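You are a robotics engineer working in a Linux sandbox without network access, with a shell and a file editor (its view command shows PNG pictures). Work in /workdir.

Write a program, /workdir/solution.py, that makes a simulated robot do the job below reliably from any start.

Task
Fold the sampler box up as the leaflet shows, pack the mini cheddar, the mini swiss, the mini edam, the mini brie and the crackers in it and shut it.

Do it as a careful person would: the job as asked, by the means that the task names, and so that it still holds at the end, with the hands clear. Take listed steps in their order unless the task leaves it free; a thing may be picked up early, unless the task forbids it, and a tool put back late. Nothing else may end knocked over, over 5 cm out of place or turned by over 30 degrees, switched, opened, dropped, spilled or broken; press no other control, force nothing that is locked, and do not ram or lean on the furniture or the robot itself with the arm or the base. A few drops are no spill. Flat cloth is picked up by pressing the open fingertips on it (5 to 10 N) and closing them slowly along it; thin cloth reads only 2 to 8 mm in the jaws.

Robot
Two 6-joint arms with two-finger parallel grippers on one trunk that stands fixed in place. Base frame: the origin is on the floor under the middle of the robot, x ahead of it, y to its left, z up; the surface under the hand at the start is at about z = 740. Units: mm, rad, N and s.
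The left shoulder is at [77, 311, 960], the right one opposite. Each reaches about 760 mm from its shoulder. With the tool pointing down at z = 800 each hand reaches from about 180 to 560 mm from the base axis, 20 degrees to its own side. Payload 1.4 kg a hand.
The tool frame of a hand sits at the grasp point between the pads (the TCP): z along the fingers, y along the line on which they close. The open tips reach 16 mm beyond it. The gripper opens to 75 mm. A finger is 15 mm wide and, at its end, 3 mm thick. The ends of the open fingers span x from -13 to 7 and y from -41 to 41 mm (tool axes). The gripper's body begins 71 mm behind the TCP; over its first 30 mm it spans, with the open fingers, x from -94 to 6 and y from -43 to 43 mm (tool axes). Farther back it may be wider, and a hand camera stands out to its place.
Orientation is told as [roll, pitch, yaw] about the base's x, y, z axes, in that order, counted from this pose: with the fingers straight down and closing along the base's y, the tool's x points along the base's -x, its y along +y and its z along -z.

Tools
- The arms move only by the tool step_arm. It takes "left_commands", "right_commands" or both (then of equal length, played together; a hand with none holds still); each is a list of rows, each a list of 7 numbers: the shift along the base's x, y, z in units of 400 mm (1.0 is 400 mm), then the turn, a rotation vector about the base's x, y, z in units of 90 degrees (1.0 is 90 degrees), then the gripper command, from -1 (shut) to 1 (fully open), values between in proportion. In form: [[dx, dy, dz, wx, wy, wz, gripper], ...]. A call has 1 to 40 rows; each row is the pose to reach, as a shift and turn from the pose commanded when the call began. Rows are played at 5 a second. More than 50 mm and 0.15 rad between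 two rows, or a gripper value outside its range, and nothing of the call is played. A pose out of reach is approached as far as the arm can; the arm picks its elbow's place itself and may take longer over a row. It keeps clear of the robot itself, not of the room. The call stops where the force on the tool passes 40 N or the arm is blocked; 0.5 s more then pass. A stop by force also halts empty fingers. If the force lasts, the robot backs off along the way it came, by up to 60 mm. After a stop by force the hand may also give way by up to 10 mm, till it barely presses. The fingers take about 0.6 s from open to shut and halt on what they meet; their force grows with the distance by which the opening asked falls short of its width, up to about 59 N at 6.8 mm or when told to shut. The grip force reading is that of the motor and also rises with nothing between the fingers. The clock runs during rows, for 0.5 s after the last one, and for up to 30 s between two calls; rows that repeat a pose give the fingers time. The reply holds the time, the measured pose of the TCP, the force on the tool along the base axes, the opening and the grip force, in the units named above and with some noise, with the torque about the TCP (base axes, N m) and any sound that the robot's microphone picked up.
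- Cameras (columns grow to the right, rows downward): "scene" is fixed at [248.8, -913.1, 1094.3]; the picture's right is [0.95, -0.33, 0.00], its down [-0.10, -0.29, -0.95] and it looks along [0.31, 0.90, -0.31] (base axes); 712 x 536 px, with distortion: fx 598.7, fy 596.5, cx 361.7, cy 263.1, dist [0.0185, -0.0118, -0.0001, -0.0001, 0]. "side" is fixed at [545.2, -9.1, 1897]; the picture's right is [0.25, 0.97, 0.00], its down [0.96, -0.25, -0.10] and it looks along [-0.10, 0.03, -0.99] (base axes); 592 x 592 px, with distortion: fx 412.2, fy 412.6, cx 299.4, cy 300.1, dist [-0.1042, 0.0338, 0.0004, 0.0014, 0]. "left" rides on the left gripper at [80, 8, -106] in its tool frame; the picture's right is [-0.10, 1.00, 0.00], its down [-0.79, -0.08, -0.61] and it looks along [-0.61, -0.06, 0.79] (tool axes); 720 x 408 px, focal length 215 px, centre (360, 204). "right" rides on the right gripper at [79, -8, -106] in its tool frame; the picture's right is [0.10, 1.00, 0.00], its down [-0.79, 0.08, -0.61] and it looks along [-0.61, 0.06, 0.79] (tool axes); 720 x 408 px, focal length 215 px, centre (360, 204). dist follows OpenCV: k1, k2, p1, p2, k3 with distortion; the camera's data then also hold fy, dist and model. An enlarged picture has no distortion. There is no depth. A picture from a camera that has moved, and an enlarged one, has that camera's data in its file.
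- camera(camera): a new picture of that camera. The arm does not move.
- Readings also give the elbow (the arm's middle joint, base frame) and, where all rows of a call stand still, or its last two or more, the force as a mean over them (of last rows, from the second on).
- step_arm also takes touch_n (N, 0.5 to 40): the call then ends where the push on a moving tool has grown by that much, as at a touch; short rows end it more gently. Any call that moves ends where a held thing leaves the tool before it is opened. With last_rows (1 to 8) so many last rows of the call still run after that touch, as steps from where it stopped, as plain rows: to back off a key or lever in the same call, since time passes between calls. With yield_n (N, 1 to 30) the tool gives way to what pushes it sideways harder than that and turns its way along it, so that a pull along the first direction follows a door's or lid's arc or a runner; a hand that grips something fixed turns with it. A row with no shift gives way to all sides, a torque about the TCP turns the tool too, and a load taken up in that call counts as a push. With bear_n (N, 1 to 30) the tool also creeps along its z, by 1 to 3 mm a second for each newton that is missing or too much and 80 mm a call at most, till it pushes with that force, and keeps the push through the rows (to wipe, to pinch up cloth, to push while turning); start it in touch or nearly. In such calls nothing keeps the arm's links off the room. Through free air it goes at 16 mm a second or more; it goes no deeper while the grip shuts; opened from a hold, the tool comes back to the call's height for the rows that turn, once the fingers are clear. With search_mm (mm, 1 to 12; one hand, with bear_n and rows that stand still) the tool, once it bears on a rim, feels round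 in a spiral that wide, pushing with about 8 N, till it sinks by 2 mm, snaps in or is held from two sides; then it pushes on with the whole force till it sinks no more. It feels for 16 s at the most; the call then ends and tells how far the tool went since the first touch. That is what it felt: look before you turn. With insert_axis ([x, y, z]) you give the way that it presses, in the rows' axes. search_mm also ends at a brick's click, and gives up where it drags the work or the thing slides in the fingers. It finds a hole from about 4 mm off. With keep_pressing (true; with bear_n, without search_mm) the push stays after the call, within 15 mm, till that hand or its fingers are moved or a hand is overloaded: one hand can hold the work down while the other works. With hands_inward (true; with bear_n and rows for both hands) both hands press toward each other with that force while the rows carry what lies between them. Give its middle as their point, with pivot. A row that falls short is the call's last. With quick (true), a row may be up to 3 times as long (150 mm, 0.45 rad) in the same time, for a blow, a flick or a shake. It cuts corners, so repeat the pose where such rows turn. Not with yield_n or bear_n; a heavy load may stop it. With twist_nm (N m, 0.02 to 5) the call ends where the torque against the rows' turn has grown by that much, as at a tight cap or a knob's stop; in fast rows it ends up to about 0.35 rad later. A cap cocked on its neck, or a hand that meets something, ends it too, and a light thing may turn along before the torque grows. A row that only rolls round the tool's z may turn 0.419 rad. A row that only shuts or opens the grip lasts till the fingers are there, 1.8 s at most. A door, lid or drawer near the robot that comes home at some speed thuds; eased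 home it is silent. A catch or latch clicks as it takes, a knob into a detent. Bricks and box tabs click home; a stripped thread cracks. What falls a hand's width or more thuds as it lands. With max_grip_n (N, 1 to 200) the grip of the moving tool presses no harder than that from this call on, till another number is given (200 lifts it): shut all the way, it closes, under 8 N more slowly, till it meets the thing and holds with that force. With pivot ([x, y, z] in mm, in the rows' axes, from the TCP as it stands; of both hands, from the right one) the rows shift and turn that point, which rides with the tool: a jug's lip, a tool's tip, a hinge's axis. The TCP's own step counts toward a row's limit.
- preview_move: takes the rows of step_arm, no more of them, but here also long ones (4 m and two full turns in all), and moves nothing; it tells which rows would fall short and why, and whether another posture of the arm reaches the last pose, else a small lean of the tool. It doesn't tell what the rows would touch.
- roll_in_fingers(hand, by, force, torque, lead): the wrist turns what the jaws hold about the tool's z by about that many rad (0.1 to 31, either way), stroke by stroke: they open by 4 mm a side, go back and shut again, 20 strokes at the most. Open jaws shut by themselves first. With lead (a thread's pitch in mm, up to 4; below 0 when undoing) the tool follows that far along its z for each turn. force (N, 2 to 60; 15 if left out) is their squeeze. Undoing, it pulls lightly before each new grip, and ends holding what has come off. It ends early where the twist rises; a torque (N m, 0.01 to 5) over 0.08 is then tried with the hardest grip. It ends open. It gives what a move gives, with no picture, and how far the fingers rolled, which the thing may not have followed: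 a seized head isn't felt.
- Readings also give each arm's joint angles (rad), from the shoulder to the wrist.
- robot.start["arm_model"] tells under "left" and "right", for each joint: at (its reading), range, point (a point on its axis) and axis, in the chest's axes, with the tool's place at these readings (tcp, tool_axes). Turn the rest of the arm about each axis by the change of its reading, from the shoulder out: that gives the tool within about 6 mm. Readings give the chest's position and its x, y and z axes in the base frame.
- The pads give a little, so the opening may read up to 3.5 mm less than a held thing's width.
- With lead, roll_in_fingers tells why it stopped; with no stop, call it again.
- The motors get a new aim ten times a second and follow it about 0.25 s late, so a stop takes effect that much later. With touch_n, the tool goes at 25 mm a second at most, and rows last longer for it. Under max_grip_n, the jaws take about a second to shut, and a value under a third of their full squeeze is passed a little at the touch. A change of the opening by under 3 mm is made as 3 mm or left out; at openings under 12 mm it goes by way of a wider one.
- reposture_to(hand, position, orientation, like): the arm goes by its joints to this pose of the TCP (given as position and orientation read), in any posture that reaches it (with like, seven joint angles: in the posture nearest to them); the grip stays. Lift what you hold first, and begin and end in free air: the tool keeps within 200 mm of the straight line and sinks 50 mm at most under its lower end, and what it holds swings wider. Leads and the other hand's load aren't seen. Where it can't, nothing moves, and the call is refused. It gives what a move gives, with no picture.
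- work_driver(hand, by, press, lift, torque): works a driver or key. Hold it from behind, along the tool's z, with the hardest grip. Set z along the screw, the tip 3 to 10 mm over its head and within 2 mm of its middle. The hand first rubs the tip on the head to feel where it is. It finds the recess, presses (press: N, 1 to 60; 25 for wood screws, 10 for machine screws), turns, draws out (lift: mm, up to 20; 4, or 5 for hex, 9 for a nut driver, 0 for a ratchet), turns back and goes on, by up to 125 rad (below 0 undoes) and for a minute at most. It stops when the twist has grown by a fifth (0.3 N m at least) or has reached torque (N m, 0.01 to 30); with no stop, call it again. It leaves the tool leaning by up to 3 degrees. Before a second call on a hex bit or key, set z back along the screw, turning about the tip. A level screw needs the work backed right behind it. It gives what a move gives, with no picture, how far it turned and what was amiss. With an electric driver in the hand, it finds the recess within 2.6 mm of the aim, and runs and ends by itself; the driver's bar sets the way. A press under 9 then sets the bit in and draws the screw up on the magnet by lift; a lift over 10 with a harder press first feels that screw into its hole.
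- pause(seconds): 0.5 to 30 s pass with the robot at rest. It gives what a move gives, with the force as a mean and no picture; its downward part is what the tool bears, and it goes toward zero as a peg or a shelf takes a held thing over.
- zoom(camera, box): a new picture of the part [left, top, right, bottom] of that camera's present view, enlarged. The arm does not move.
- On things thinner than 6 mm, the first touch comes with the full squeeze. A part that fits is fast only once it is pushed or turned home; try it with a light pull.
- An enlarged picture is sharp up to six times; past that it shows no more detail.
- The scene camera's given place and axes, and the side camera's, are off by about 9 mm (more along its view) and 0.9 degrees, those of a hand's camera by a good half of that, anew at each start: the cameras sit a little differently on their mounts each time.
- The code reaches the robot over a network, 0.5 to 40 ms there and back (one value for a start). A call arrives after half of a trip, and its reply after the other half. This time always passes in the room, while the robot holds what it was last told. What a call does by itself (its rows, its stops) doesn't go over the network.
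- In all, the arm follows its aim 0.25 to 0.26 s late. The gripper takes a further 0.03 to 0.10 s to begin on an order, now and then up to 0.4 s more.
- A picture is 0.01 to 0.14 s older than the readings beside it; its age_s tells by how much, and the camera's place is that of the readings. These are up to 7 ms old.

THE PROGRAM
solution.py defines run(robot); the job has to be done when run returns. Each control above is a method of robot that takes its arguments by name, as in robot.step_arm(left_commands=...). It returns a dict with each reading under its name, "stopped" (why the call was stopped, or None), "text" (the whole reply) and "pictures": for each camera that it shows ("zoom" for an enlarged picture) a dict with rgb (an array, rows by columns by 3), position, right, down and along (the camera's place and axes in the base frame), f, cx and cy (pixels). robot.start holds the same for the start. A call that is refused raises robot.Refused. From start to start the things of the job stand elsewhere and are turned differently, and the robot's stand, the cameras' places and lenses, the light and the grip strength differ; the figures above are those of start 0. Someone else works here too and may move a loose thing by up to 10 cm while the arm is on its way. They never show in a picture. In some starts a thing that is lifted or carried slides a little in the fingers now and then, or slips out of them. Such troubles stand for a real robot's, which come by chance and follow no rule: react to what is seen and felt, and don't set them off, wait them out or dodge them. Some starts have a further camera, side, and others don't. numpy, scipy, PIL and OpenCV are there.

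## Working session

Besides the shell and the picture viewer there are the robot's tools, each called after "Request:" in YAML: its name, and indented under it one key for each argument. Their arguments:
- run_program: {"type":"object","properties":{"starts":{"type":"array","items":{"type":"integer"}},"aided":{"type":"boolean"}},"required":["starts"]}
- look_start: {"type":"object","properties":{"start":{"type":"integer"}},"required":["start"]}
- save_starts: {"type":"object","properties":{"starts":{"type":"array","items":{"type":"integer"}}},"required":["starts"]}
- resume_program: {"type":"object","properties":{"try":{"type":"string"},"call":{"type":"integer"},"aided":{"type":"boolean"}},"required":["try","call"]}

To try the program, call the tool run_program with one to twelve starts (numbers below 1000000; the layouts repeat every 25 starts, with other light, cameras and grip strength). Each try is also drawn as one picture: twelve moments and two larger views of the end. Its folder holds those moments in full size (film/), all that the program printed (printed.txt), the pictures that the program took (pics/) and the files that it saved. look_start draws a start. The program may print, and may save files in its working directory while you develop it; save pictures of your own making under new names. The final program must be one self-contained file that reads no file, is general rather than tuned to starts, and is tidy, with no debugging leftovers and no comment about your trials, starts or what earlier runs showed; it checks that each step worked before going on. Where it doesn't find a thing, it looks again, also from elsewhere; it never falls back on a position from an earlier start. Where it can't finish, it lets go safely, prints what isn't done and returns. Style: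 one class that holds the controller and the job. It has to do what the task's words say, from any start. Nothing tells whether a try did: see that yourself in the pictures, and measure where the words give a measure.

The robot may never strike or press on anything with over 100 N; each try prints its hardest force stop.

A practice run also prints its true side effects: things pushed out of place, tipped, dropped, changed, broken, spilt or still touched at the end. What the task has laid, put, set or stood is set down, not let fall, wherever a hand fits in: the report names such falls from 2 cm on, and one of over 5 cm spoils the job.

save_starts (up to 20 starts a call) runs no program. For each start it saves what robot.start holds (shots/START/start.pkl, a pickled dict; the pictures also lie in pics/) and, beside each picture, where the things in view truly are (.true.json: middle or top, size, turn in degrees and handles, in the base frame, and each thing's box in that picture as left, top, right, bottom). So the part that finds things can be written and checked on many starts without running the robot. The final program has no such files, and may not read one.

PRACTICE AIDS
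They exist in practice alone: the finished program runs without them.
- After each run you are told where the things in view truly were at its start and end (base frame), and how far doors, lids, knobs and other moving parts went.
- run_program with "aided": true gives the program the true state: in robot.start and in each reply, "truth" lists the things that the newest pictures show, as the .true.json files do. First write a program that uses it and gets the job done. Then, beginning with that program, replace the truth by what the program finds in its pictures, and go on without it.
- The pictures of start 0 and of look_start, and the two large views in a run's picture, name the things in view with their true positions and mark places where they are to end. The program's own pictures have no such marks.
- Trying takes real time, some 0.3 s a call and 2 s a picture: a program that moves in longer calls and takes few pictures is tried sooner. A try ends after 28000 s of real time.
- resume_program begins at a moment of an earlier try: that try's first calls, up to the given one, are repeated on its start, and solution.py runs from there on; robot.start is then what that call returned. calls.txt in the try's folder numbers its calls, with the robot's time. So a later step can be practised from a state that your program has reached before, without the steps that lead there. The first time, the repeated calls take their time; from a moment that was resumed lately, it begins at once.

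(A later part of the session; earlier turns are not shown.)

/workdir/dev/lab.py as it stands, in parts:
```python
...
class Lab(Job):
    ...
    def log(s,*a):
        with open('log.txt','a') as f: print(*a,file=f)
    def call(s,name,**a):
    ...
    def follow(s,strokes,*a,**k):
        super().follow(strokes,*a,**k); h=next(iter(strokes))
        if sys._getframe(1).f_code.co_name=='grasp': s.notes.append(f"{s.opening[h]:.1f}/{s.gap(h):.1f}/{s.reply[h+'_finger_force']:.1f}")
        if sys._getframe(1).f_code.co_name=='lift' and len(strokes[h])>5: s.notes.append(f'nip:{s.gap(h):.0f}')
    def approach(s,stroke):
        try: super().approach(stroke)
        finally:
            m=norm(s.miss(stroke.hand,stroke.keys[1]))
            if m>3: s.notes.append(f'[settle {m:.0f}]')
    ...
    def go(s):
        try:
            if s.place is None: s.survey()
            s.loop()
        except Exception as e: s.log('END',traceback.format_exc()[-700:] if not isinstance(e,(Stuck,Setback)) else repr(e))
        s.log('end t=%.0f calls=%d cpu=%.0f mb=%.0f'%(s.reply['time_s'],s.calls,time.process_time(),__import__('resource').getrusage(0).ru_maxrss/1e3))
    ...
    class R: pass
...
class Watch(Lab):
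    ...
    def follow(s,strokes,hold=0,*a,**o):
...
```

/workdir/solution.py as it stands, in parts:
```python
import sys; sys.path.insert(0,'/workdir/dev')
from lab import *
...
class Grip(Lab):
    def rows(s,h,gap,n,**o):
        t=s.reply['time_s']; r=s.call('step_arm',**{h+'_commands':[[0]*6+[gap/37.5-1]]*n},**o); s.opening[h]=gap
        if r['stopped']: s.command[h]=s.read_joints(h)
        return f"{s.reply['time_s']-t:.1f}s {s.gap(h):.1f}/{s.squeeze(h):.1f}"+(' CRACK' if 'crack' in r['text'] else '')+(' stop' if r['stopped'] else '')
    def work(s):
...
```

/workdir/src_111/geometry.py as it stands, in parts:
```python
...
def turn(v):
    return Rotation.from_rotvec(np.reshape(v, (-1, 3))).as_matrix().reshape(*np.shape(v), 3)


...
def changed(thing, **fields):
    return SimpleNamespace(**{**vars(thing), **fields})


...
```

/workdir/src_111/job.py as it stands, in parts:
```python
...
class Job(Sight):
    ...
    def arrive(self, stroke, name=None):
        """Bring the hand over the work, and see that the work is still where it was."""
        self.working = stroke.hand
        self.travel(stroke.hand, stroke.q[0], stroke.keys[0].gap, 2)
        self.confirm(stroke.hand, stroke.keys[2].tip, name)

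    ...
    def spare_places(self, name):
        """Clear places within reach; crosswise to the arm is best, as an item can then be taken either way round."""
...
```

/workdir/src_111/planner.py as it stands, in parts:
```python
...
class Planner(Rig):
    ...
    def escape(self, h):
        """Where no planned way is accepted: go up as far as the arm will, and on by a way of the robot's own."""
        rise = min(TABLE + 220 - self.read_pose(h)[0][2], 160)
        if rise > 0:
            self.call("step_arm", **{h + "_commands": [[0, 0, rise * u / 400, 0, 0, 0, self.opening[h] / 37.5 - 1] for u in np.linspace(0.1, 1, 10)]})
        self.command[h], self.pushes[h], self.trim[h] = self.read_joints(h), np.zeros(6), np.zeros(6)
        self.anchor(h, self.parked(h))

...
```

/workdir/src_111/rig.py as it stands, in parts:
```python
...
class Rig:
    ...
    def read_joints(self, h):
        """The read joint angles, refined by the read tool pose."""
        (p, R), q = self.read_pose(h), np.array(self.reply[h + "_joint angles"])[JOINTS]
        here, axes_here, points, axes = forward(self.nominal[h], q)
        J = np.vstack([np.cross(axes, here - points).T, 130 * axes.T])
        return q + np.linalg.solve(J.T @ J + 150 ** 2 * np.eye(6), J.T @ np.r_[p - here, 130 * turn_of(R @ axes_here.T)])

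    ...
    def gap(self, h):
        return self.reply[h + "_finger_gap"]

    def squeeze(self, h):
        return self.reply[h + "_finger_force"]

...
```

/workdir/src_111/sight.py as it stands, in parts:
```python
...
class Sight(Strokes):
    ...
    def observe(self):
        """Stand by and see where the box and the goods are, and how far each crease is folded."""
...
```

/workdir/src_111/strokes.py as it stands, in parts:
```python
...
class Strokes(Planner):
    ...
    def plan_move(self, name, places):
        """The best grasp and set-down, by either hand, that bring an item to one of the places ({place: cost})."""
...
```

```bash
cd /workdir; cat src/job.py
```

```text
from sight import *

ENOUGH, SCANT = 0.85, 0.6
EARS_SPLAYED = -28.0


class Job(Sight):
    # ---- carrying strokes out

    def arrive(self, stroke, name=None):
        """Bring the hand over the work, and see that the work is still where it was."""
        self.working = stroke.hand
        self.travel(stroke.hand, stroke.q[0], stroke.keys[0].gap, 2)
        self.confirm(stroke.hand, stroke.keys[2].tip, name)

    def approach(self, stroke):
        """From over the work to the stroke's second key, just clear of it."""
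        h, near = stroke.hand, stroke.keys[1]
        self.follow({h: [near]}, 1, 3)
        self.settle(h, near)
        if norm(self.miss(h, near)) > 14:
            raise Setback("the hand is held off its way")

    def begin(self, stroke, pin=None):
        self.arrive(pin or stroke)
        if pin:
            self.approach(pin)
            self.follow({pin.hand: pin.keys[2:3]})
            self.follow({pin.hand: pin.keys[3:]})
            self.arrive(stroke)
        self.approach(stroke)
        return stroke.hand, stroke.keys

    def finish(self, stroke, pin=None, **angles):
        self.angles.update(angles)
        self.stand_by(stroke.hand)
        if pin:
            self.withdraw(pin.hand, 65 * UP)
            self.stand_by(pin.hand)

    def lift(self, name, stroke):
        h, keys = self.begin(stroke)
        self.follow({h: keys[2:3]})
        for attempt in range(4):
            nip = keys[16:29] if attempt else keys[3:16]
            self.follow({h: nip[:1]}, 1)
            self.follow({h: nip[1:2]}, 4, max_grip_n=15)
            self.follow({h: nip[2:-2]})
            held = self.gap(h) > FLAT_FOLDS[name.strip("+-")][0] - 10
            self.follow({h: nip[-2:]}, 1)
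            if attempt and held:
                break
        self.follow({h: keys[-1:]})
        self.finish(stroke, **{name: rest_angle(LIFT_TOP)})

    def fold(self, name, top, stroke, pin):
        h, keys = self.begin(stroke, pin)
        self.follow({h: keys[2:7]})
        self.follow({h: keys[7:-7]}, every=2, patience=2, max_grip_n=15)
        self.follow({h: keys[-7:-4]}, every=2, most=10, patience=2)
        self.settle(h, keys[-5], 2.5, 2, False, 10)
        self.trim[h] = self.trim[h] / 3
        self.follow({h: keys[-4:]}, every=2)
        self.finish(stroke, pin, **{**dict.fromkeys(subtree(name), EARS_SPLAYED), name: rest_angle(top)})

    def fold_ear(self, name, top, stroke, pin):
        h, keys = self.begin(stroke, pin)
        self.follow({h: keys[2:-4]}, every=2, patience=1, most=4)
        self.follow({h: keys[-4:-3]}, 3, max_grip_n=7)
        self.follow({h: keys[-3:]})
        self.finish(stroke, pin, **{name: rest_angle(top)})

    def raise_front(self, stroke, pin):
        h, keys = self.begin(stroke, pin)
        self.follow({h: keys[2:6]})
        self.follow({h: keys[6:]}, every=3)
        self.finish(stroke, pin, front=33, top=3, inner=27)

    def crease_top(self, stroke):
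        h, keys = self.begin(stroke)
        self.follow({h: keys[2:3]}, 1, 3)
        self.settle(h, keys[2])
        self.follow({h: keys[3:4]}, 4, max_grip_n=45)
        self.follow({h: keys[4:-2]}, 0, 3, most=5)
        self.follow({h: keys[-2:-1]}, 2)
        self.follow({h: keys[-1:]})
        self.finish(stroke, front=30, top=rest_angle(CREASED), inner=12)

    def roll(self, stroke, pin):
        h, keys = self.begin(stroke, pin)
        self.follow({h: keys[2:-5]}, every=2, most=5, patience=1, max_grip_n=55)
        self.trim[h] = np.zeros(6)
        self.follow({h: keys[-5:-4]}, 3)
        self.follow({h: keys[-5:-4]}, 3, max_grip_n=15)
        self.follow({h: keys[-4:-3]}, 2)
        self.follow({h: keys[-3:-2]}, 1)
        self.follow({h: keys[-2:]})
        self.finish(stroke, pin, front=90, top=78, inner=102)

    def seat_tabs(self, stroke):
        h, keys = self.begin(stroke)
        self.follow({h: keys[2:3]}, 1, 4)
        self.follow({h: keys[3:4]}, 5, max_grip_n=11)
        self.follow({h: keys[4:5]}, 3)
        self.follow({h: keys[5:6]}, 1)
        self.follow({h: keys[6:7]}, 2)
        self.follow({h: keys[7:]})
        self.finish(stroke)

    def press_tabs(self, stroke):
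        h, keys = self.begin(stroke)
        for k in keys[2:-2]:
            self.follow({h: [k]}, 2)
            if norm(self.miss(h, k)) > 8:
                raise Setback("the fingers are off the wall's top")
            if self.clicked:
                break
        self.follow({h: keys[-2:]})
        self.finish(stroke)

    def prop(self, stroke, pin):
        h, keys = self.begin(stroke, pin)
        self.follow({h: keys[2:3]}, 1, 4)
        self.follow({h: keys[3:4]}, 4, max_grip_n=6)
        self.follow({h: keys[4:-2]}, every=4)
        self.follow({h: keys[-2:-1]}, 2)
        self.follow({h: keys[-1:]})
        self.finish(stroke, pin, back=15, lid=-3)

    def swing(self, stroke, pin):
        h, keys = self.begin(stroke, pin)
        self.follow({h: keys[2:]}, every=4)
        self.finish(stroke, pin, back=32, lid=0)

    def brace(self, stroke, last=-2):
        self.approach(stroke)
        self.follow({stroke.hand: stroke.keys[2:last]}, 1, 3)

    def shut(self, closer, front_brace, tuck, back_brace):
        rear, h, bent = closer.hand, tuck.hand, "tilt" in closer.pick
        self.arrive(front_brace)
        self.brace(front_brace)
        self.arrive(closer)
        self.approach(closer)
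        self.follow({rear: closer.keys[2:-2 if bent else None]}, 0, 4, patience=1)
        self.angles.update(back=90, lid=closer.keys[-1].angles["lid"])
        self.follow({h: front_brace.keys[-2:]})
        self.travel(h, tuck.q[0], tuck.keys[0].gap, 2)
        self.brace(tuck, 3)
        if not bent:
            self.withdraw(rear, -45 * closer.keys[-1].R[:, 2])
            self.travel(rear, back_brace.q[0], 0.0, 2)
            self.brace(back_brace)
        *_, braced, away, over = (closer if bent else back_brace).keys
        for attempt in range(3):
            keys = [raised(k, -1.5 * attempt, 3 * attempt * self.outward("back"), k.step) for k in tuck.keys]
            for k in keys[3:9]:
                self.follow({h: [k], rear: [changed(braced, push=braced.push - k.push * [1, 1, 0, 0, 0, 0])]}, 1, 3, most=4, max_grip_n=200)
            self.trim[h] = self.trim[h] / 3
            for k in keys[9:-2]:
                self.follow({h: [k], rear: [braced]}, 1)
            if self.miss(h, tuck.keys[-3])[2] < 4:
                break
        self.follow({h: tuck.keys[-2:]})
        self.follow({rear: [away, over]})
        self.angles.update(lid=90, flap=90)
        self.stand_by()

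    def shift(self, goal, stroke):
        h, keys = self.begin(stroke)
        self.follow({h: keys[2:3]}, 1, 4)
        self.follow({h: keys[3:4]}, 4, max_grip_n=25)
        self.follow({h: keys[4:-2]}, 0, 3)
        self.settle(h, keys[-3], 1.5, 2)
        self.place = goal
        self.follow({h: keys[-2:-1]}, 2)
        self.follow({h: keys[-1:]})
        self.finish(stroke)

    def fetch(self, name, stroke):
        self.arrive(stroke, name)
        self.approach(stroke)
        self.follow({stroke.hand: stroke.keys[2:]})
        self.items[name] = changed(self.items[name], place=stroke.pick["goal"])
        self.finish(stroke)

    def grasp(self, h, item, down):
        """The jaws close slowly to little less than the item's width, since a limit on their force alone is passed at the touch."""
        for opening in item.width - item.give - 0.3 * np.arange(4):
            for _ in range(2):
                self.follow({h: [changed(down, opening=opening)]}, 2, max_grip_n=2)
            if self.squeeze(h) > 2:
                p, R = self.pose(h)
                return SimpleNamespace(name=item.name, corners=(item_corners(item, item.place) - p) @ R, opening=opening)
            self.follow({h: [down]}, 4)
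        raise Setback(f"the {item.name} was missed")

    def carry(self, name, pick, put):
        h, (over, near, down) = pick.hand, pick.keys
        self.arrive(pick, name)
        self.approach(pick)
        self.follow({h: [down]}, 1, 4)
        self.carrying = self.grasp(h, self.items[name], down)
        try:
            self.follow({h: [changed(over if self.is_inside(self.items[name].place) else near, opening=self.carrying.opening)]})
            self.set_down(name, put)
        except Setback:
            if self.has_lost_load():
                self.carrying = None
                self.withdraw(h, 20 * UP, gap=down.gap)
            elif self.carrying:
                self.set_down(name, pick, check=False)
            raise
        finally:
            self.carrying = None
        self.finish(put)

    def set_down(self, name, stroke, check=True):
        h, (over, near, down) = stroke.hand, (changed(k, opening=self.carrying.opening) for k in stroke.keys)
        inside = self.is_inside(stroke.pick["place"])
        self.travel(h, stroke.q[0 if inside else 1], near.opening, 2)
        if self.has_lost_load():
            raise Setback(f"the {name} has slipped")
        if inside and check:
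            self.confirm(h, down.tip)
        self.follow({h: [near]}, 1, 3)
        self.settle(h, near)
        self.follow({h: [down]}, 1, 4)
        self.carrying, opening = None, self.gap(h) + 9
        self.note(name, stroke.pick["place"])
        self.follow({h: [changed(down, opening=opening)]}, 3)
        self.follow({h: [changed(k, opening=opening) for k in (near, over)]})

    def retreat(self):
        """Let go, back out along the fingers and stand by."""
        for h in (self.working, OTHER[self.working]) * 2:
            p, R = self.pose(h)
            with suppress(Setback):
                if p[2] < TABLE + 150:
                    gripping = self.squeeze(h) > 1 and self.gap(h) > 1
                    self.withdraw(h, -35 * R[:, 2], 35 * UP, gap=min(self.gap(h) + 20 * gripping, 75))
            with suppress(Setback):
                self.stand_by(h)
        for h in HANDS:
            if not self.is_parked(h, 0.3):
                with suppress(Setback):
                    self.escape(h)

    # ---- deciding what to do

    def attempt(self, label, plan, action, *arguments, most=10):
        """Carry a plan out, unless it has none or has failed too often."""
        if self.tries(label) >= most:
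            raise Stuck(label)
        self.tried.setdefault(label, []).append(plan.strokes)
        if not plan.strokes:
            raise Setback(f"no way to {label}")
        action(*arguments, *plan.strokes)

    def tries(self, label):
        return len(self.tried.get(label, ()))

    def afresh(self, label):
        """The present knowledge, to plan other strokes with than those that were tried for a step."""
        return self.supposing(shunned=[stroke for strokes in self.tried.get(label, ()) for stroke in strokes])

    def panel_step(self, name, top, home):
        if self.angles[name] > 14:
            return step("fold the " + name, home, lambda job: job.plan_fold(name, top), partial(self.fold, name, top))

        def plan(job):
            lift, then = job.plan_lift(name), job.supposing(angles={**job.angles, name: 22}).plan_fold(name, top)
            return changed(min(lift, then, key=lambda p: p.score), strokes=lift.strokes)

        return step("lift the " + name, home, plan, partial(self.lift, name))

    def folding_steps(self):
        """The steps that the leaflet allows next; none once the box is folded up."""
        a = self.angles

        def x_for(side):
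            return 432 if self.outward(side)[0] < 0 else 400

        sides = [side for side in SIDES if a[side] < 77 and all(a[ear] < 30 for ear in subtree(side)[1:])]
        if sides:
            return [self.panel_step(side, 152, (x_for(side), 30)) for side in sides]
        ears = [ear for ear in EARS if a[ear] < (72 if "front" in ear else 80) and a["back"] < 8]
        if ears:
            return [step("fold the " + ear, (x_for(PANELS[ear].parent), 20), lambda job, ear=ear: job.plan_ear(ear, 175),
                         partial(self.fold_ear, ear, 175)) for ear in ears]
        if not self.latched:
            if sum(a[name] for name in ROLLED) < 14:
                return [step("lift the inner wall", (432, 110), lambda job: job.plan_lift("inner"), partial(self.lift, "inner"))]
            if a["front"] < 18 and a["top"] < 25:
                return [step("raise the front wall", (425, 110), lambda job: job.plan_front(job.raise_options), self.raise_front)]
            if a["top"] < 35:
                return [step("crease the wall's top", (425, 110), lambda job: job.plan_alone(job.crease_options), self.crease_top)]
            return [step("roll the front wall", (425, 110), lambda job: job.plan_front(job.roll_options), self.roll)]
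        if not self.clicked and self.tries("press the tabs home") > self.tries("seat the tabs") < 3:
            return [step("seat the tabs", (425, 110), lambda job: job.plan_alone(job.seat_options), self.seat_tabs)]
        if not self.clicked and self.tries("press the tabs home") < 4:
            return [step("press the tabs home", (425, 110), lambda job: job.plan_alone(job.press_options), self.press_tabs)]
        if a["back"] < 8:
            wings = [wing for wing in WINGS if a[wing] < 84]
            if wings:
                return [self.panel_step(wing, 172, (425, 110)) for wing in wings]
            if a["flap"] < 48:
                return [self.panel_step("flap", 106, (425, 110))]
            return [step("raise the lid", (425, 110), lambda job: job.plan_prop(), self.prop)]
        if a["back"] < 24:
            return [step("fold the back wall", (425, 110), lambda job: job.plan_swing(), self.swing)]
        return []

    def home_place(self, home, dx=0.0, dy=0.0, dyaw=0.0):
        """The box square to the robot, with its lid to the side where it is now."""
        side = np.sign(self.outward("front")[1])
        return np.array([home[0] + dx, side * (home[1] + dy), self.place[2] + wrapped(np.pi * (side > 0) + rad(dyaw) - self.place[2])])

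    def room_at(self, place, points):
        """Free room between points and the box at a place."""
        return np.min([block_room(panel_block(name, frame), points) for name, frame in panel_frames(place, self.angles).items()], 0)

    def fit_places(self, home):
        """Places near home where the box lies on the table and clear of the leaflet, the nearest first."""
        offsets = sorted(product((0, 14, -14, 28, -28, -42), (0, 40, -40), (0, 10, -10)), key=lambda d: norm(np.divide(d, (14, 35, 5))))
        for place in (self.home_place(home, *offset) for offset in offsets):
            corners = self.supposing(place=place).box_corners(12)
            if place[0] > self.table[0][0] + 85 and all(block_room(block, corners).min() > 0 for block in self.furniture):
                yield place

    def is_near(self, place):
        return (np.abs(place - self.place) < (16, 40, rad(7))).all()

    def advance(self, steps):
        """Do one of the steps, or first make room for it or bring the box to where it can be done."""
        steps = [changed(s, plan=lambda job, s=s: s.plan(job.afresh(s.label))) for s in steps]
        plan, chosen = max(((s.plan(self), s) for s in steps), key=lambda pair: pair[0].score)
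        if plan.margin < ENOUGH or not self.is_near(self.home_place(chosen.home)):
            bare = self.supposing(items={})
            free, chosen = max(((s.plan(bare), s) for s in steps), key=lambda pair: pair[0].score)
            if self.standing_walls() and self.tries("make way to " + chosen.label) < 3:
                best, goal = plan_of(), None
                for place in islice(self.fit_places(chosen.home), 20):
                    there = min(chosen.plan(bare.supposing(place=place)), bare.plan_shift(np.linspace(self.place, place, 4)),
                                key=lambda p: p.score)
                    if there.score > best.score:
                        best, goal = there, place
                    if there.margin >= ENOUGH and there.score > 1.5:
                        break
                if best.score > free.score + 0.8 or goal is not None and not self.is_near(goal):
                    return self.bring_box(goal, "make way to " + chosen.label)
            plan = chosen.plan(self)
            if self.unpacked() and plan.margin < min(ENOUGH, free.margin - 0.15):
                tips = np.array([k.tip for stroke in free.strokes for k in stroke.keys])
                return self.set_aside(min(self.unpacked(), key=lambda name: norm(tips - frame_at(self.items[name].place)[1]).min()))
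        self.attempt(chosen.label, plan, chosen.action)

    def bring_box(self, goal, label):
        places = np.linspace(self.place, goal, 4)
        for name in self.unpacked():
            centre = frame_at(self.items[name].place)[1][None] + UP * ITEM_HEIGHT / 2
            if not self.is_inside(self.items[name].place) and min(self.room_at(place, centre)[0] for place in places[1:]) < 42:
                return self.set_aside(name)
        self.attempt(label, self.afresh(label).plan_shift(places), self.shift, goal)

    def unpacked(self):
        return [name for name in ITEMS if name in self.items and name not in self.packed]

    def room_for(self, name, points):
        """Free room round points of the table for an item; none near the table's edges."""
        points = points + UP * ITEM_HEIGHT / 2
        inside = (points[..., :2] > self.table[0] + 50).all(-1) & (points[..., :2] < self.table[1] - 50).all(-1)
        return inside * np.min([self.room_at(self.place, points), *(block_room(block, points) for block in self.obstacles(name))], 0)

    def spare_places(self, name):
        """Clear places within reach; crosswise to the arm is best, as an item can then be taken either way round."""
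        places = {}
        for h in HANDS:
            foot = self.arms[h].points[0]
            rings = [(radius, rad(bearing) * np.sign(foot[1])) for radius in (300, 370, 440, 500, 560) for bearing in range(-38, 75, 7)]
            points = np.array([foot * LEVEL + TABLE * UP + radius * turn(UP * heading)[:, 0] for radius, heading in rings])
            for point, (_, heading), room in zip(points, rings, self.room_for(name, points)):
                cost = 0.002 * norm(point[:2] - self.items[name].place[:2]) + 0.08 * max(65 - room, 0)
                for yaw in (0, 60, 90, 120, 180, -60, -90, -120) if room > 45 else ():
                    places[point[0], point[1], heading + rad(yaw)] = cost + 0.008 * abs(abs(yaw) - 90)
        return places

    def set_aside(self, name):
        """Put an item beyond the ends of the blank, or as nearly so as there is room."""
        side = np.sign(self.outward("front")[1])

        def short(place):
            return max(min(side * place[1] + 430, 400 - side * place[1]), 0)

        least = np.clip(short(self.items[name].place) - 20, 0, 60)
        self.relocate(name, {place: cost + 0.05 * short(place) for place, cost in self.spare_places(name).items() if short(place) <= least})

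    def relocate(self, name, places):
        plan = self.afresh("move the " + name).plan_move(name, places)
        if plan.margin > SCANT:
            return self.attempt("move the " + name, plan, self.carry, name)
        self.attempt("fetch the " + name, self.afresh("fetch the " + name).plan_fetch(name), self.fetch, name)

    def plan_fetch(self, name):
        """The best slide toward an arm, along a clear way, to where the item can be grasped."""
        start, strokes = frame_at(self.items[name].place)[1], []
        for h in HANDS:
            foot, goals = self.arms[h].points[0], {}
            for way, bearing in product((50, 90, 130, 180, 230), range(-75, 76, 15)):
                path = start + np.linspace(0.3, 1, 6)[:, None] * way * (turn(UP * rad(bearing)) @ unit((foot - start) * LEVEL))
                if self.room_for(name, path).min() > 40:
                    reach = norm((foot - path[-1]) * LEVEL)
                    goals[(*path[-1, :2], self.items[name].place[2])] = 0.012 * max(reach - 500, 0) + 0.003 * way + 0.008 * abs(bearing)
            good = self.graspable(h, name, goals)
            strokes += self.fetch_options(h, name, {goal: cost + 2 * (goal not in good) for goal, cost in goals.items()})
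        return best_alone(strokes)

    def fits_in(self, name, place):
        """Whether an item at a place in the box is clear of the others, and of the walls where the lid's wings and flap come down."""
        item = changed(self.items[name], place=place)
        spots = seen_from(self.place, item_corners(item, place))[:, :2]
        return (np.abs(spots - [0, 1.5]) < (84, 81)).all() and all(overlap(item, other) < 30 for other in self.items.values() if other.name != name)

    def slots(self, name):
        """Free places for an item in the box: best the cheddar's in the middle, with the wedges pointing to it, else any."""
        near = -np.sign(cos(np.degrees(self.place[2])))
        best = {"cheddar": [(-11 * near, 0, 0)], "crackers": [(41 * near, y, 0) for y in (48, -48)]}.get(
            name, [(41 * sx, y, 90 - 90 * sx) for sx in (1, -1) for y in (48, -48)])
        for spots in (best, product(*[(-55, -41, -20, 0, 20, 41, 55)] * 2, (0, 90, 180, 270))):
            places = {tuple(placed_on(self.place, vec(x, y + 1.5, rad(yaw + extra)))) for x, y, yaw in spots for extra in self.items[name].turns}
            free = {place: 0.0 for place in places if self.fits_in(name, place)}
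            if any(self.grips_for(h, name, free) for h in HANDS):
                break
        return free

    def grips_for(self, h, name, places):
        return {tuple(o.pick["grip"]): 0 for o in self.grasp_options(h, name, places) if o.margin > SCANT}

    def straighten(self, name):
        """An item that has fallen into the box where no hand can take it is slid clear of the walls and of the others."""
        place, label = self.items[name].place, "slide the " + name
        goals = {tuple(place + way * turn(UP * rad(bearing))[:, 0]): 0.02 * way for way in (10, 20, 32) for bearing in range(0, 360, 30)}
        goals = {goal: cost for goal, cost in goals.items() if self.fits_in(name, goal)}
        good = set().union(*(self.graspable(h, name, goals) for h in HANDS))
        goals, job = {goal: cost + 2 * (goal not in good) for goal, cost in goals.items()}, self.afresh(label)
        plan = job.plan_alone(lambda h: job.fetch_options(h, name, goals))
        if self.tries(label) >= 3 or not plan.strokes:
            return self.note(name, place)
        self.attempt(label, plan, self.fetch, name)

    def pack(self, name):
        """Lay an item in the box, or first to where a hand can take it the way that a free slot needs."""
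        goal, label = next(self.fit_places((400, 20)), self.place), "pack the " + name
        if not self.is_near(goal) and self.tries("make way to pack") < 3:
            return self.bring_box(goal, "make way to pack")
        slots, inside = self.slots(name), self.is_inside(self.items[name].place)
        plan = self.afresh(label).plan_move(name, slots)
        if inside and (plan.margin < ENOUGH or self.tries(label) >= 6):
            return self.straighten(name)
        if plan.margin > SCANT:
            return self.attempt(label, plan, self.carry, name, most=12)
        places = self.spare_places(name)
        self.relocate(name, {place: places[place] for h in HANDS for place in self.graspable(h, name, places, self.grips_for(h, name, slots))})

    def work(self):
        """Do the next thing that the job needs; False once there is none."""
        self.observe()
        if self.is_shut():
            return False
        steps = self.folding_steps()
        if steps:
            self.advance(steps)
        elif self.unpacked():
            self.pack(max(self.unpacked(), key=lambda name: self.is_inside(self.items[name].place)))
        elif len(self.items) < len(ITEMS) and self.tries("find the goods") < 2:
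            self.attempt("find the goods", plan_of(), None)
        else:
            self.advance([step("shut the lid", (405, 20), lambda job: job.plan_shut(), self.shut)])
        return True

    def run(self):
        try:
            self.survey()
            self.loop()
        except (Setback, Stuck) as reason:
            print("Not done:", reason)
        missing = [name for name in ITEMS if name not in self.packed]
        if missing:
            print("Not seen in the box:", ", ".join(missing))

    def loop(self):
        for _ in range(150):
            try:
                if not self.work():
                    return
            except Setback:
                self.retreat()
        raise Stuck("too many setbacks")
```

```bash
cd /workdir; cat > dev/x_grip3.py <<'EOF'
import sys; sys.path.insert(0,'/workdir/dev')
from lab import *
SETS=[(2,44.7,41),(4,44.7,41),(7,44.7,41),(4,47.6,41),(7,47.6,41),(7,44.2,40.6)]
class Grip(Lab):
    def rows(s,h,gap,n,**o):
        t=s.reply['time_s']; r=s.call('step_arm',**{h+'_commands':[[0]*6+[gap/37.5-1]]*n},**o); s.opening[h]=gap
        if r['stopped']: s.command[h]=s.read_joints(h)
        return f"{s.reply['time_s']-t:.1f}s {s.gap(h):.1f}/{s.squeeze(h):.1f}"+(' CRACK' if 'crack' in r['text'] else '')+(' stop' if r['stopped'] else '')
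    def work(s):
        s.mark=s.calls; s.observe(); h='right'
        name='crackers'; pick,put=s.plan_move(name,s.spare_places(name)).strokes
        h,(over,near,down)=pick.hand,pick.keys
        s.arrive(pick,name); s.approach(pick); s.follow({h:[down]},1,4); out=[]
        for i in range(108):
            cap,start,ask=SETS[i%6]
            k=changed(down,tip=down.tip+down.R[:,1]*s.chance.uniform(-3,3),R=turn(UP*rad(s.chance.uniform(-3,3)))@down.R,opening=60)
            s.follow({h:[k]},1,max_grip_n=200)
            o=[s.rows(h,start,3),s.rows(h,ask,3,max_grip_n=cap),s.rows(h,ask,2)]
            s.log('G',i%6,*o)
            if 'CRACK' in ''.join(o): break
            s.rows(h,60,2,max_grip_n=200)
        return False
def run(robot):
    Grip(robot).go()
EOF
cp dev/x_grip3.py solution.py; cat src/planner.py
```

```text
from rig import *


class Planner(Rig):
    # ---- planning

    def frames(self, **angles):
        return panel_frames(self.place, {**self.angles, **angles})

    def spot(self, name, x, y, z=0.0, **angles):
        R, t = self.frames(**angles)[name]
        return t + apply(R, vec(x, y, z))

    def outward(self, name):
        """The way out from a panel's crease when it lies flat."""
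        return frame_at(self.place)[0] @ PANELS[name].out

    def obstacles(self, but=None, margin=1.0):
        buts = (but, self.carrying and self.carrying.name)
        return self.furniture + [block for name, item in self.items.items() if name not in buts for block in item_blocks(item, margin)]

    def is_inside(self, place):
        return self.latched and np.abs(seen_from(self.place, place)[:2]).max() < 95

    def options(self, h, family, choices, touched=(), pressed=(), blocks=None, keep=40, leeway=7, need=4):
        """The best strokes of a family, over all combinations of its choices ({name: {value: cost}}).

        The fingertips may meet the touched panels, and the whole hand the pressed ones."""
        index = np.indices([len(values) for values in choices.values()]).reshape(len(choices), -1)
        if not index.size:
            return []
        picks = {name: np.reshape(list(values), (len(values), -1))[i].astype(float) for (name, values), i in zip(choices.items(), index)}
        costs = sum(np.array(list(values.values()))[i] for values, i in zip(choices.values(), index))
        for old in self.shunned:
            if old.hand == h and old.pick.keys() == picks.keys():
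                costs = costs + 1.5 * np.mean([(values == old.pick[name]).all(1) for name, values in picks.items()], 0) ** 2
        keys, arm = family(**picks), self.arms[h]

        def gathered(name, *shape):
            return np.stack([np.broadcast_to(getattr(k, name), (len(costs), *shape)) for k in keys], 1)

        R, gap = gathered("R", 3, 3), gathered("gap", 1)
        p = gathered("tip", 3) - apply(R, gathered("offset", 3))
        q, room = inverse(arm, p, R)
        leads = push_offsets(arm, q, gathered("push", 6))
        sent, costs = q + leads - arm.offset, costs + 2 * np.abs(leads).max((1, 2))
        smooth = np.abs(np.diff(q, axis=1)).max((1, 2)) < 1
        margin = np.where(smooth, np.minimum(room, joint_room(arm, sent) + 0.05).min(1) / 0.12, -1)
        live = np.flatnonzero(margin > 0)
        live = live[np.argsort(costs[live] - merit(margin[live]))][:6 * keep]
        if not len(live):
            return []
        room = np.minimum(*(chest_room(arm_balls(self.nominal[h], c[live])).min(1) for c in (sent, q - arm.offset))) * need / 22
        blocks = self.obstacles() if blocks is None else blocks
        for i, k in enumerate(keys):
            centres, radii = hand_balls(p[live, i], R[live, i], gap[live, i])
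            room = np.minimum(room, (centres[..., 2] - radii - TABLE)[:, ~IS_TIP].min(1))
            low, high = centres.min(0) - radii[:, None] - 10, centres.max(0) + radii[:, None] + 10
            panels = [(panel_block(name, frame), name in touched)
                      for name, frame in self.frames(**key_row(k, live).angles).items() if name not in pressed]
            for block, touch in panels + [(block, False) for block in blocks]:
                middle, size = np.atleast_2d(block[1]), np.abs(block[0]) @ block[2]
                near = ((low < (middle + size).max(0)) & (high > (middle - size).min(0))).all(1) & ~(IS_TIP & touch)
                if near.any():
                    room = np.minimum(room, block_room(block, centres[:, near], radii[near]).min(1) + leeway * touch)
        margin[live] = np.minimum(margin[live], room / need)
        return [SimpleNamespace(hand=h, keys=[key_row(k, i) for k in keys], q=q[i], sent=sent[i], margin=margin[i], cost=costs[i],
                                pick={name: values[i].squeeze()[()] for name, values in picks.items()})
                for i in live[np.argsort(costs[live] - merit(margin[live]))][:keep] if margin[i] > 0]

    def swept(self, keys):
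        """Blocks that fill the room which the panels pass through during a stroke."""
        last, blocks = self.frames(), []
        for k in keys:
            for name, frame in self.frames(**k.angles).items():
                if np.abs(frame[0] - last[name][0]).max() > 0.15:
                    R, middle, half = panel_block(name, frame)
                    blocks.append((R, middle, half + 4))
                    last[name] = frame
        return blocks

    def best_pair(self, movers, holders, cost=None, during=slice(None), held=-1):
        """The stroke and the other hand's hold that go best together."""
        best = plan_of()
        if not movers or not holders:
            return best
        models = {"q": self.arms, "sent": self.nominal}
        balls = {name: arm_balls(arms[holders[0].hand], np.array([getattr(o, name)[held] for o in holders])) for name, arms in models.items()}
        for mover in movers:
            margin = np.minimum(mover.margin, [o.margin for o in holders])
            costs = mover.cost + np.array([o.cost + (cost(mover, o) if cost else 0) for o in holders])
            live = np.flatnonzero(merit(margin) - costs > best.score)
            if len(live):
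                for name, spare in (("q", 0), ("sent", 25)):
                    q, (centres, radii) = getattr(mover, name)[during], balls[name]
                    some = q[np.linspace(0, len(q) - 1, 5).astype(int)]
                    room = apart(arm_balls(models[name][mover.hand], some), (centres[live, None], radii)).min(1)
                    margin[live] = np.minimum(margin[live], (room - spare) / 22)
                i = live[(merit(margin) - costs)[live].argmax()]
                best = best_plan([best, plan_of([mover, holders[i]], margin[i], costs[i])])
        return best

    def transit_room(self, h, q, gap):
        """Free room of postures (..., 6) from the table, the box, other things, the chest and the other arm."""
        arm, other = self.arms[h], OTHER[h]
        links, (p, R) = arm_balls(arm, q), forward(arm, q)[:2]
        centres, radii = hand_balls(p, R, gap)
        centres, radii = np.concatenate([centres, links[0][..., 3:13, :]], -2), np.r_[radii, links[1][3:13] - 12]
        if self.carrying:
            load = p[..., None, :] + self.carrying.corners @ np.swapaxes(R, -1, -2)
            centres, radii = np.concatenate([centres, load], -2), np.r_[radii, np.full(load.shape[-2], 3)]
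        room = np.minimum((centres[..., 2] - radii).min(-1) - TABLE - 10, chest_room(links) + 18)
        for posture, spare in ((self.joints(other), 0), (self.command[other] + self.arms[other].offset, 25)):
            room = np.minimum(room, apart(links, arm_balls(self.arms[other], posture)) - spare)
        for block in self.obstacles() + [panel_block(name, frame) for name, frame in self.frames().items()]:
            low = (centres[..., 2] - radii).min(-1) < block[1][2] + np.abs(block[0][2]) @ block[2] + 25
            room[low] = np.minimum(room[low], block_room(block, centres[low], radii).min(-1))
        return room

    def way_to(self, h, goal, gap):
        """Joint angles that lead to a posture through free air, round about where the straight way is too tight."""
        start, limits = self.joints(h), self.arms[h].range
        u = np.linspace(0, 1, 12)[:, None]
        ends = self.transit_room(h, np.array([start, goal]), gap)
        need = np.minimum(25, np.minimum(ends[0] - 3 + np.linspace(0, 120, 24), ends[1] - 3 + np.linspace(120, 0, 24)))
        best = (-np.inf, None)
        for scatter in (0, 0.15, 0.3, 0.5, 0.8):
            count = 40 if scatter else 1
            drift = self.chance.normal(0, scatter, (count, 6)) + scatter * np.array([0, -0.8, 0.5, 0, 0, 0])
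            vias = np.clip(start + self.chance.uniform(0.2, 0.8, (count, 1)) * (goal - start) + drift, limits[:, 0] + 0.1, limits[:, 1] - 0.1)
            ways = np.concatenate([start + u * (vias[:, None] - start), vias[:, None] + u * (goal - vias[:, None])], 1)
            score = np.minimum((self.transit_room(h, ways, gap) - need).min(1), 0) - norm(drift)
            best = max(best, (score.max(), vias[score.argmax()]), key=lambda b: b[0])
            if best[0] > -2.5:
                break
        self.tightest = best[0]
        return np.vstack([self.joint_line(h, start, best[1]), self.joint_line(h, best[1], goal)])

    def low_way_to(self, h, goal, gap):
        """Joint angles that carry an item to a posture as low as the things in between allow, so that it could not fall far."""
        arm, start = self.arms[h], self.joints(h)
        index, heights = np.arange(4 + int(1.5 * len(self.joint_line(h, start, goal)))), np.arange(45, 300, 15)
        u = index[:, None] / index[-1]
        p, R = forward(arm, start + u * (goal - start))[:2]
        best = (np.inf, None)
        for bulge in (0, 50, 100, 150):
            ground = (p + bulge * np.sin(np.pi * u) * unit((p - arm.points[0]) * LEVEL)) * LEVEL
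            q = inverse(arm, ground + (TABLE + heights[:, None, None]) * UP, R)[0].clip(*(arm.range + [0.08, -0.08]).T)
            free = self.transit_room(h, q, gap) > 12
            levels = (free.argmax(0) - 2 * np.maximum(np.abs(index - index[:, None]) - 1, 0)).max(1)
            if free[levels, index].all() and np.abs(np.diff(q[levels, index], axis=0)).max() < 0.4:
                best = min(best, (levels.mean() + bulge / 100, q[levels, index]), key=lambda b: b[0])
        if best[1] is None:
            return self.way_to(h, goal, gap)
        return np.vstack([self.joint_line(h, start, best[1][0]), best[1][1:], self.joint_line(h, best[1][-1], goal)])

    def travel(self, h, goal, gap=None, hold=0):
        gap, self.arms[h].stand = self.opening[h] if gap is None else gap, self.stands[h]
        path = (self.low_way_to if self.carrying else self.way_to)(h, goal, max(gap, self.opening[h]))
        self.pushes[h], self.trim[h] = np.zeros(6), np.zeros(6)
        self.play({h: (self.commands_for(h, path), gap)}, hold)
        if hold:
            self.learn(h, self.read_joints(h) - (goal - path[-min(len(path), 4)]), unloaded=True)

    def parked(self, h):
        """A posture beside the work, from which the hand's camera sees it and which hides it from no other."""
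        side = np.sign(self.arms[h].points[0][1])
        return inverse(self.nominal[h], vec(280, 390 * side, TABLE + 280), hand_axes(ACROSS, 7 * side, 33, skew=-18 * side))[0]

    def is_parked(self, h, slack=0.08):
        return np.abs(self.joints(h) - self.parked(h)).max() < slack

    def stand_by(self, *hands):
        for h in hands or HANDS:
            if not self.is_parked(h):
                self.travel(h, self.parked(h), hold=1)
            if h in self.adrift and not hands:
                self.anchor(h, self.command[h])

    def escape(self, h):
        """Where no planned way is accepted: go up as far as the arm will, and on by a way of the robot's own."""
        rise = min(TABLE + 220 - self.read_pose(h)[0][2], 160)
        if rise > 0:
            self.call("step_arm", **{h + "_commands": [[0, 0, rise * u / 400, 0, 0, 0, self.opening[h] / 37.5 - 1] for u in np.linspace(0.1, 1, 10)]})
        self.command[h], self.pushes[h], self.trim[h] = self.read_joints(h), np.zeros(6), np.zeros(6)
        self.anchor(h, self.parked(h))

    def withdraw(self, h, *shifts, gap=None):
        """Take the push off a hand and move it straight by the shifts."""
        p, R = self.pose(h)
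        self.trim[h] = np.zeros(6)
        here = key(p + R[:, 2] * TIP, R, self.opening[h], step=14)
        opened = changed(here, opening=here.gap if gap is None else gap)
        self.follow({h: [here]}, 1)
        self.follow({h: [opened] * (1 if gap is None else 3) + [raised(opened, 0, shift) for shift in np.cumsum(shifts, 0)]})
```

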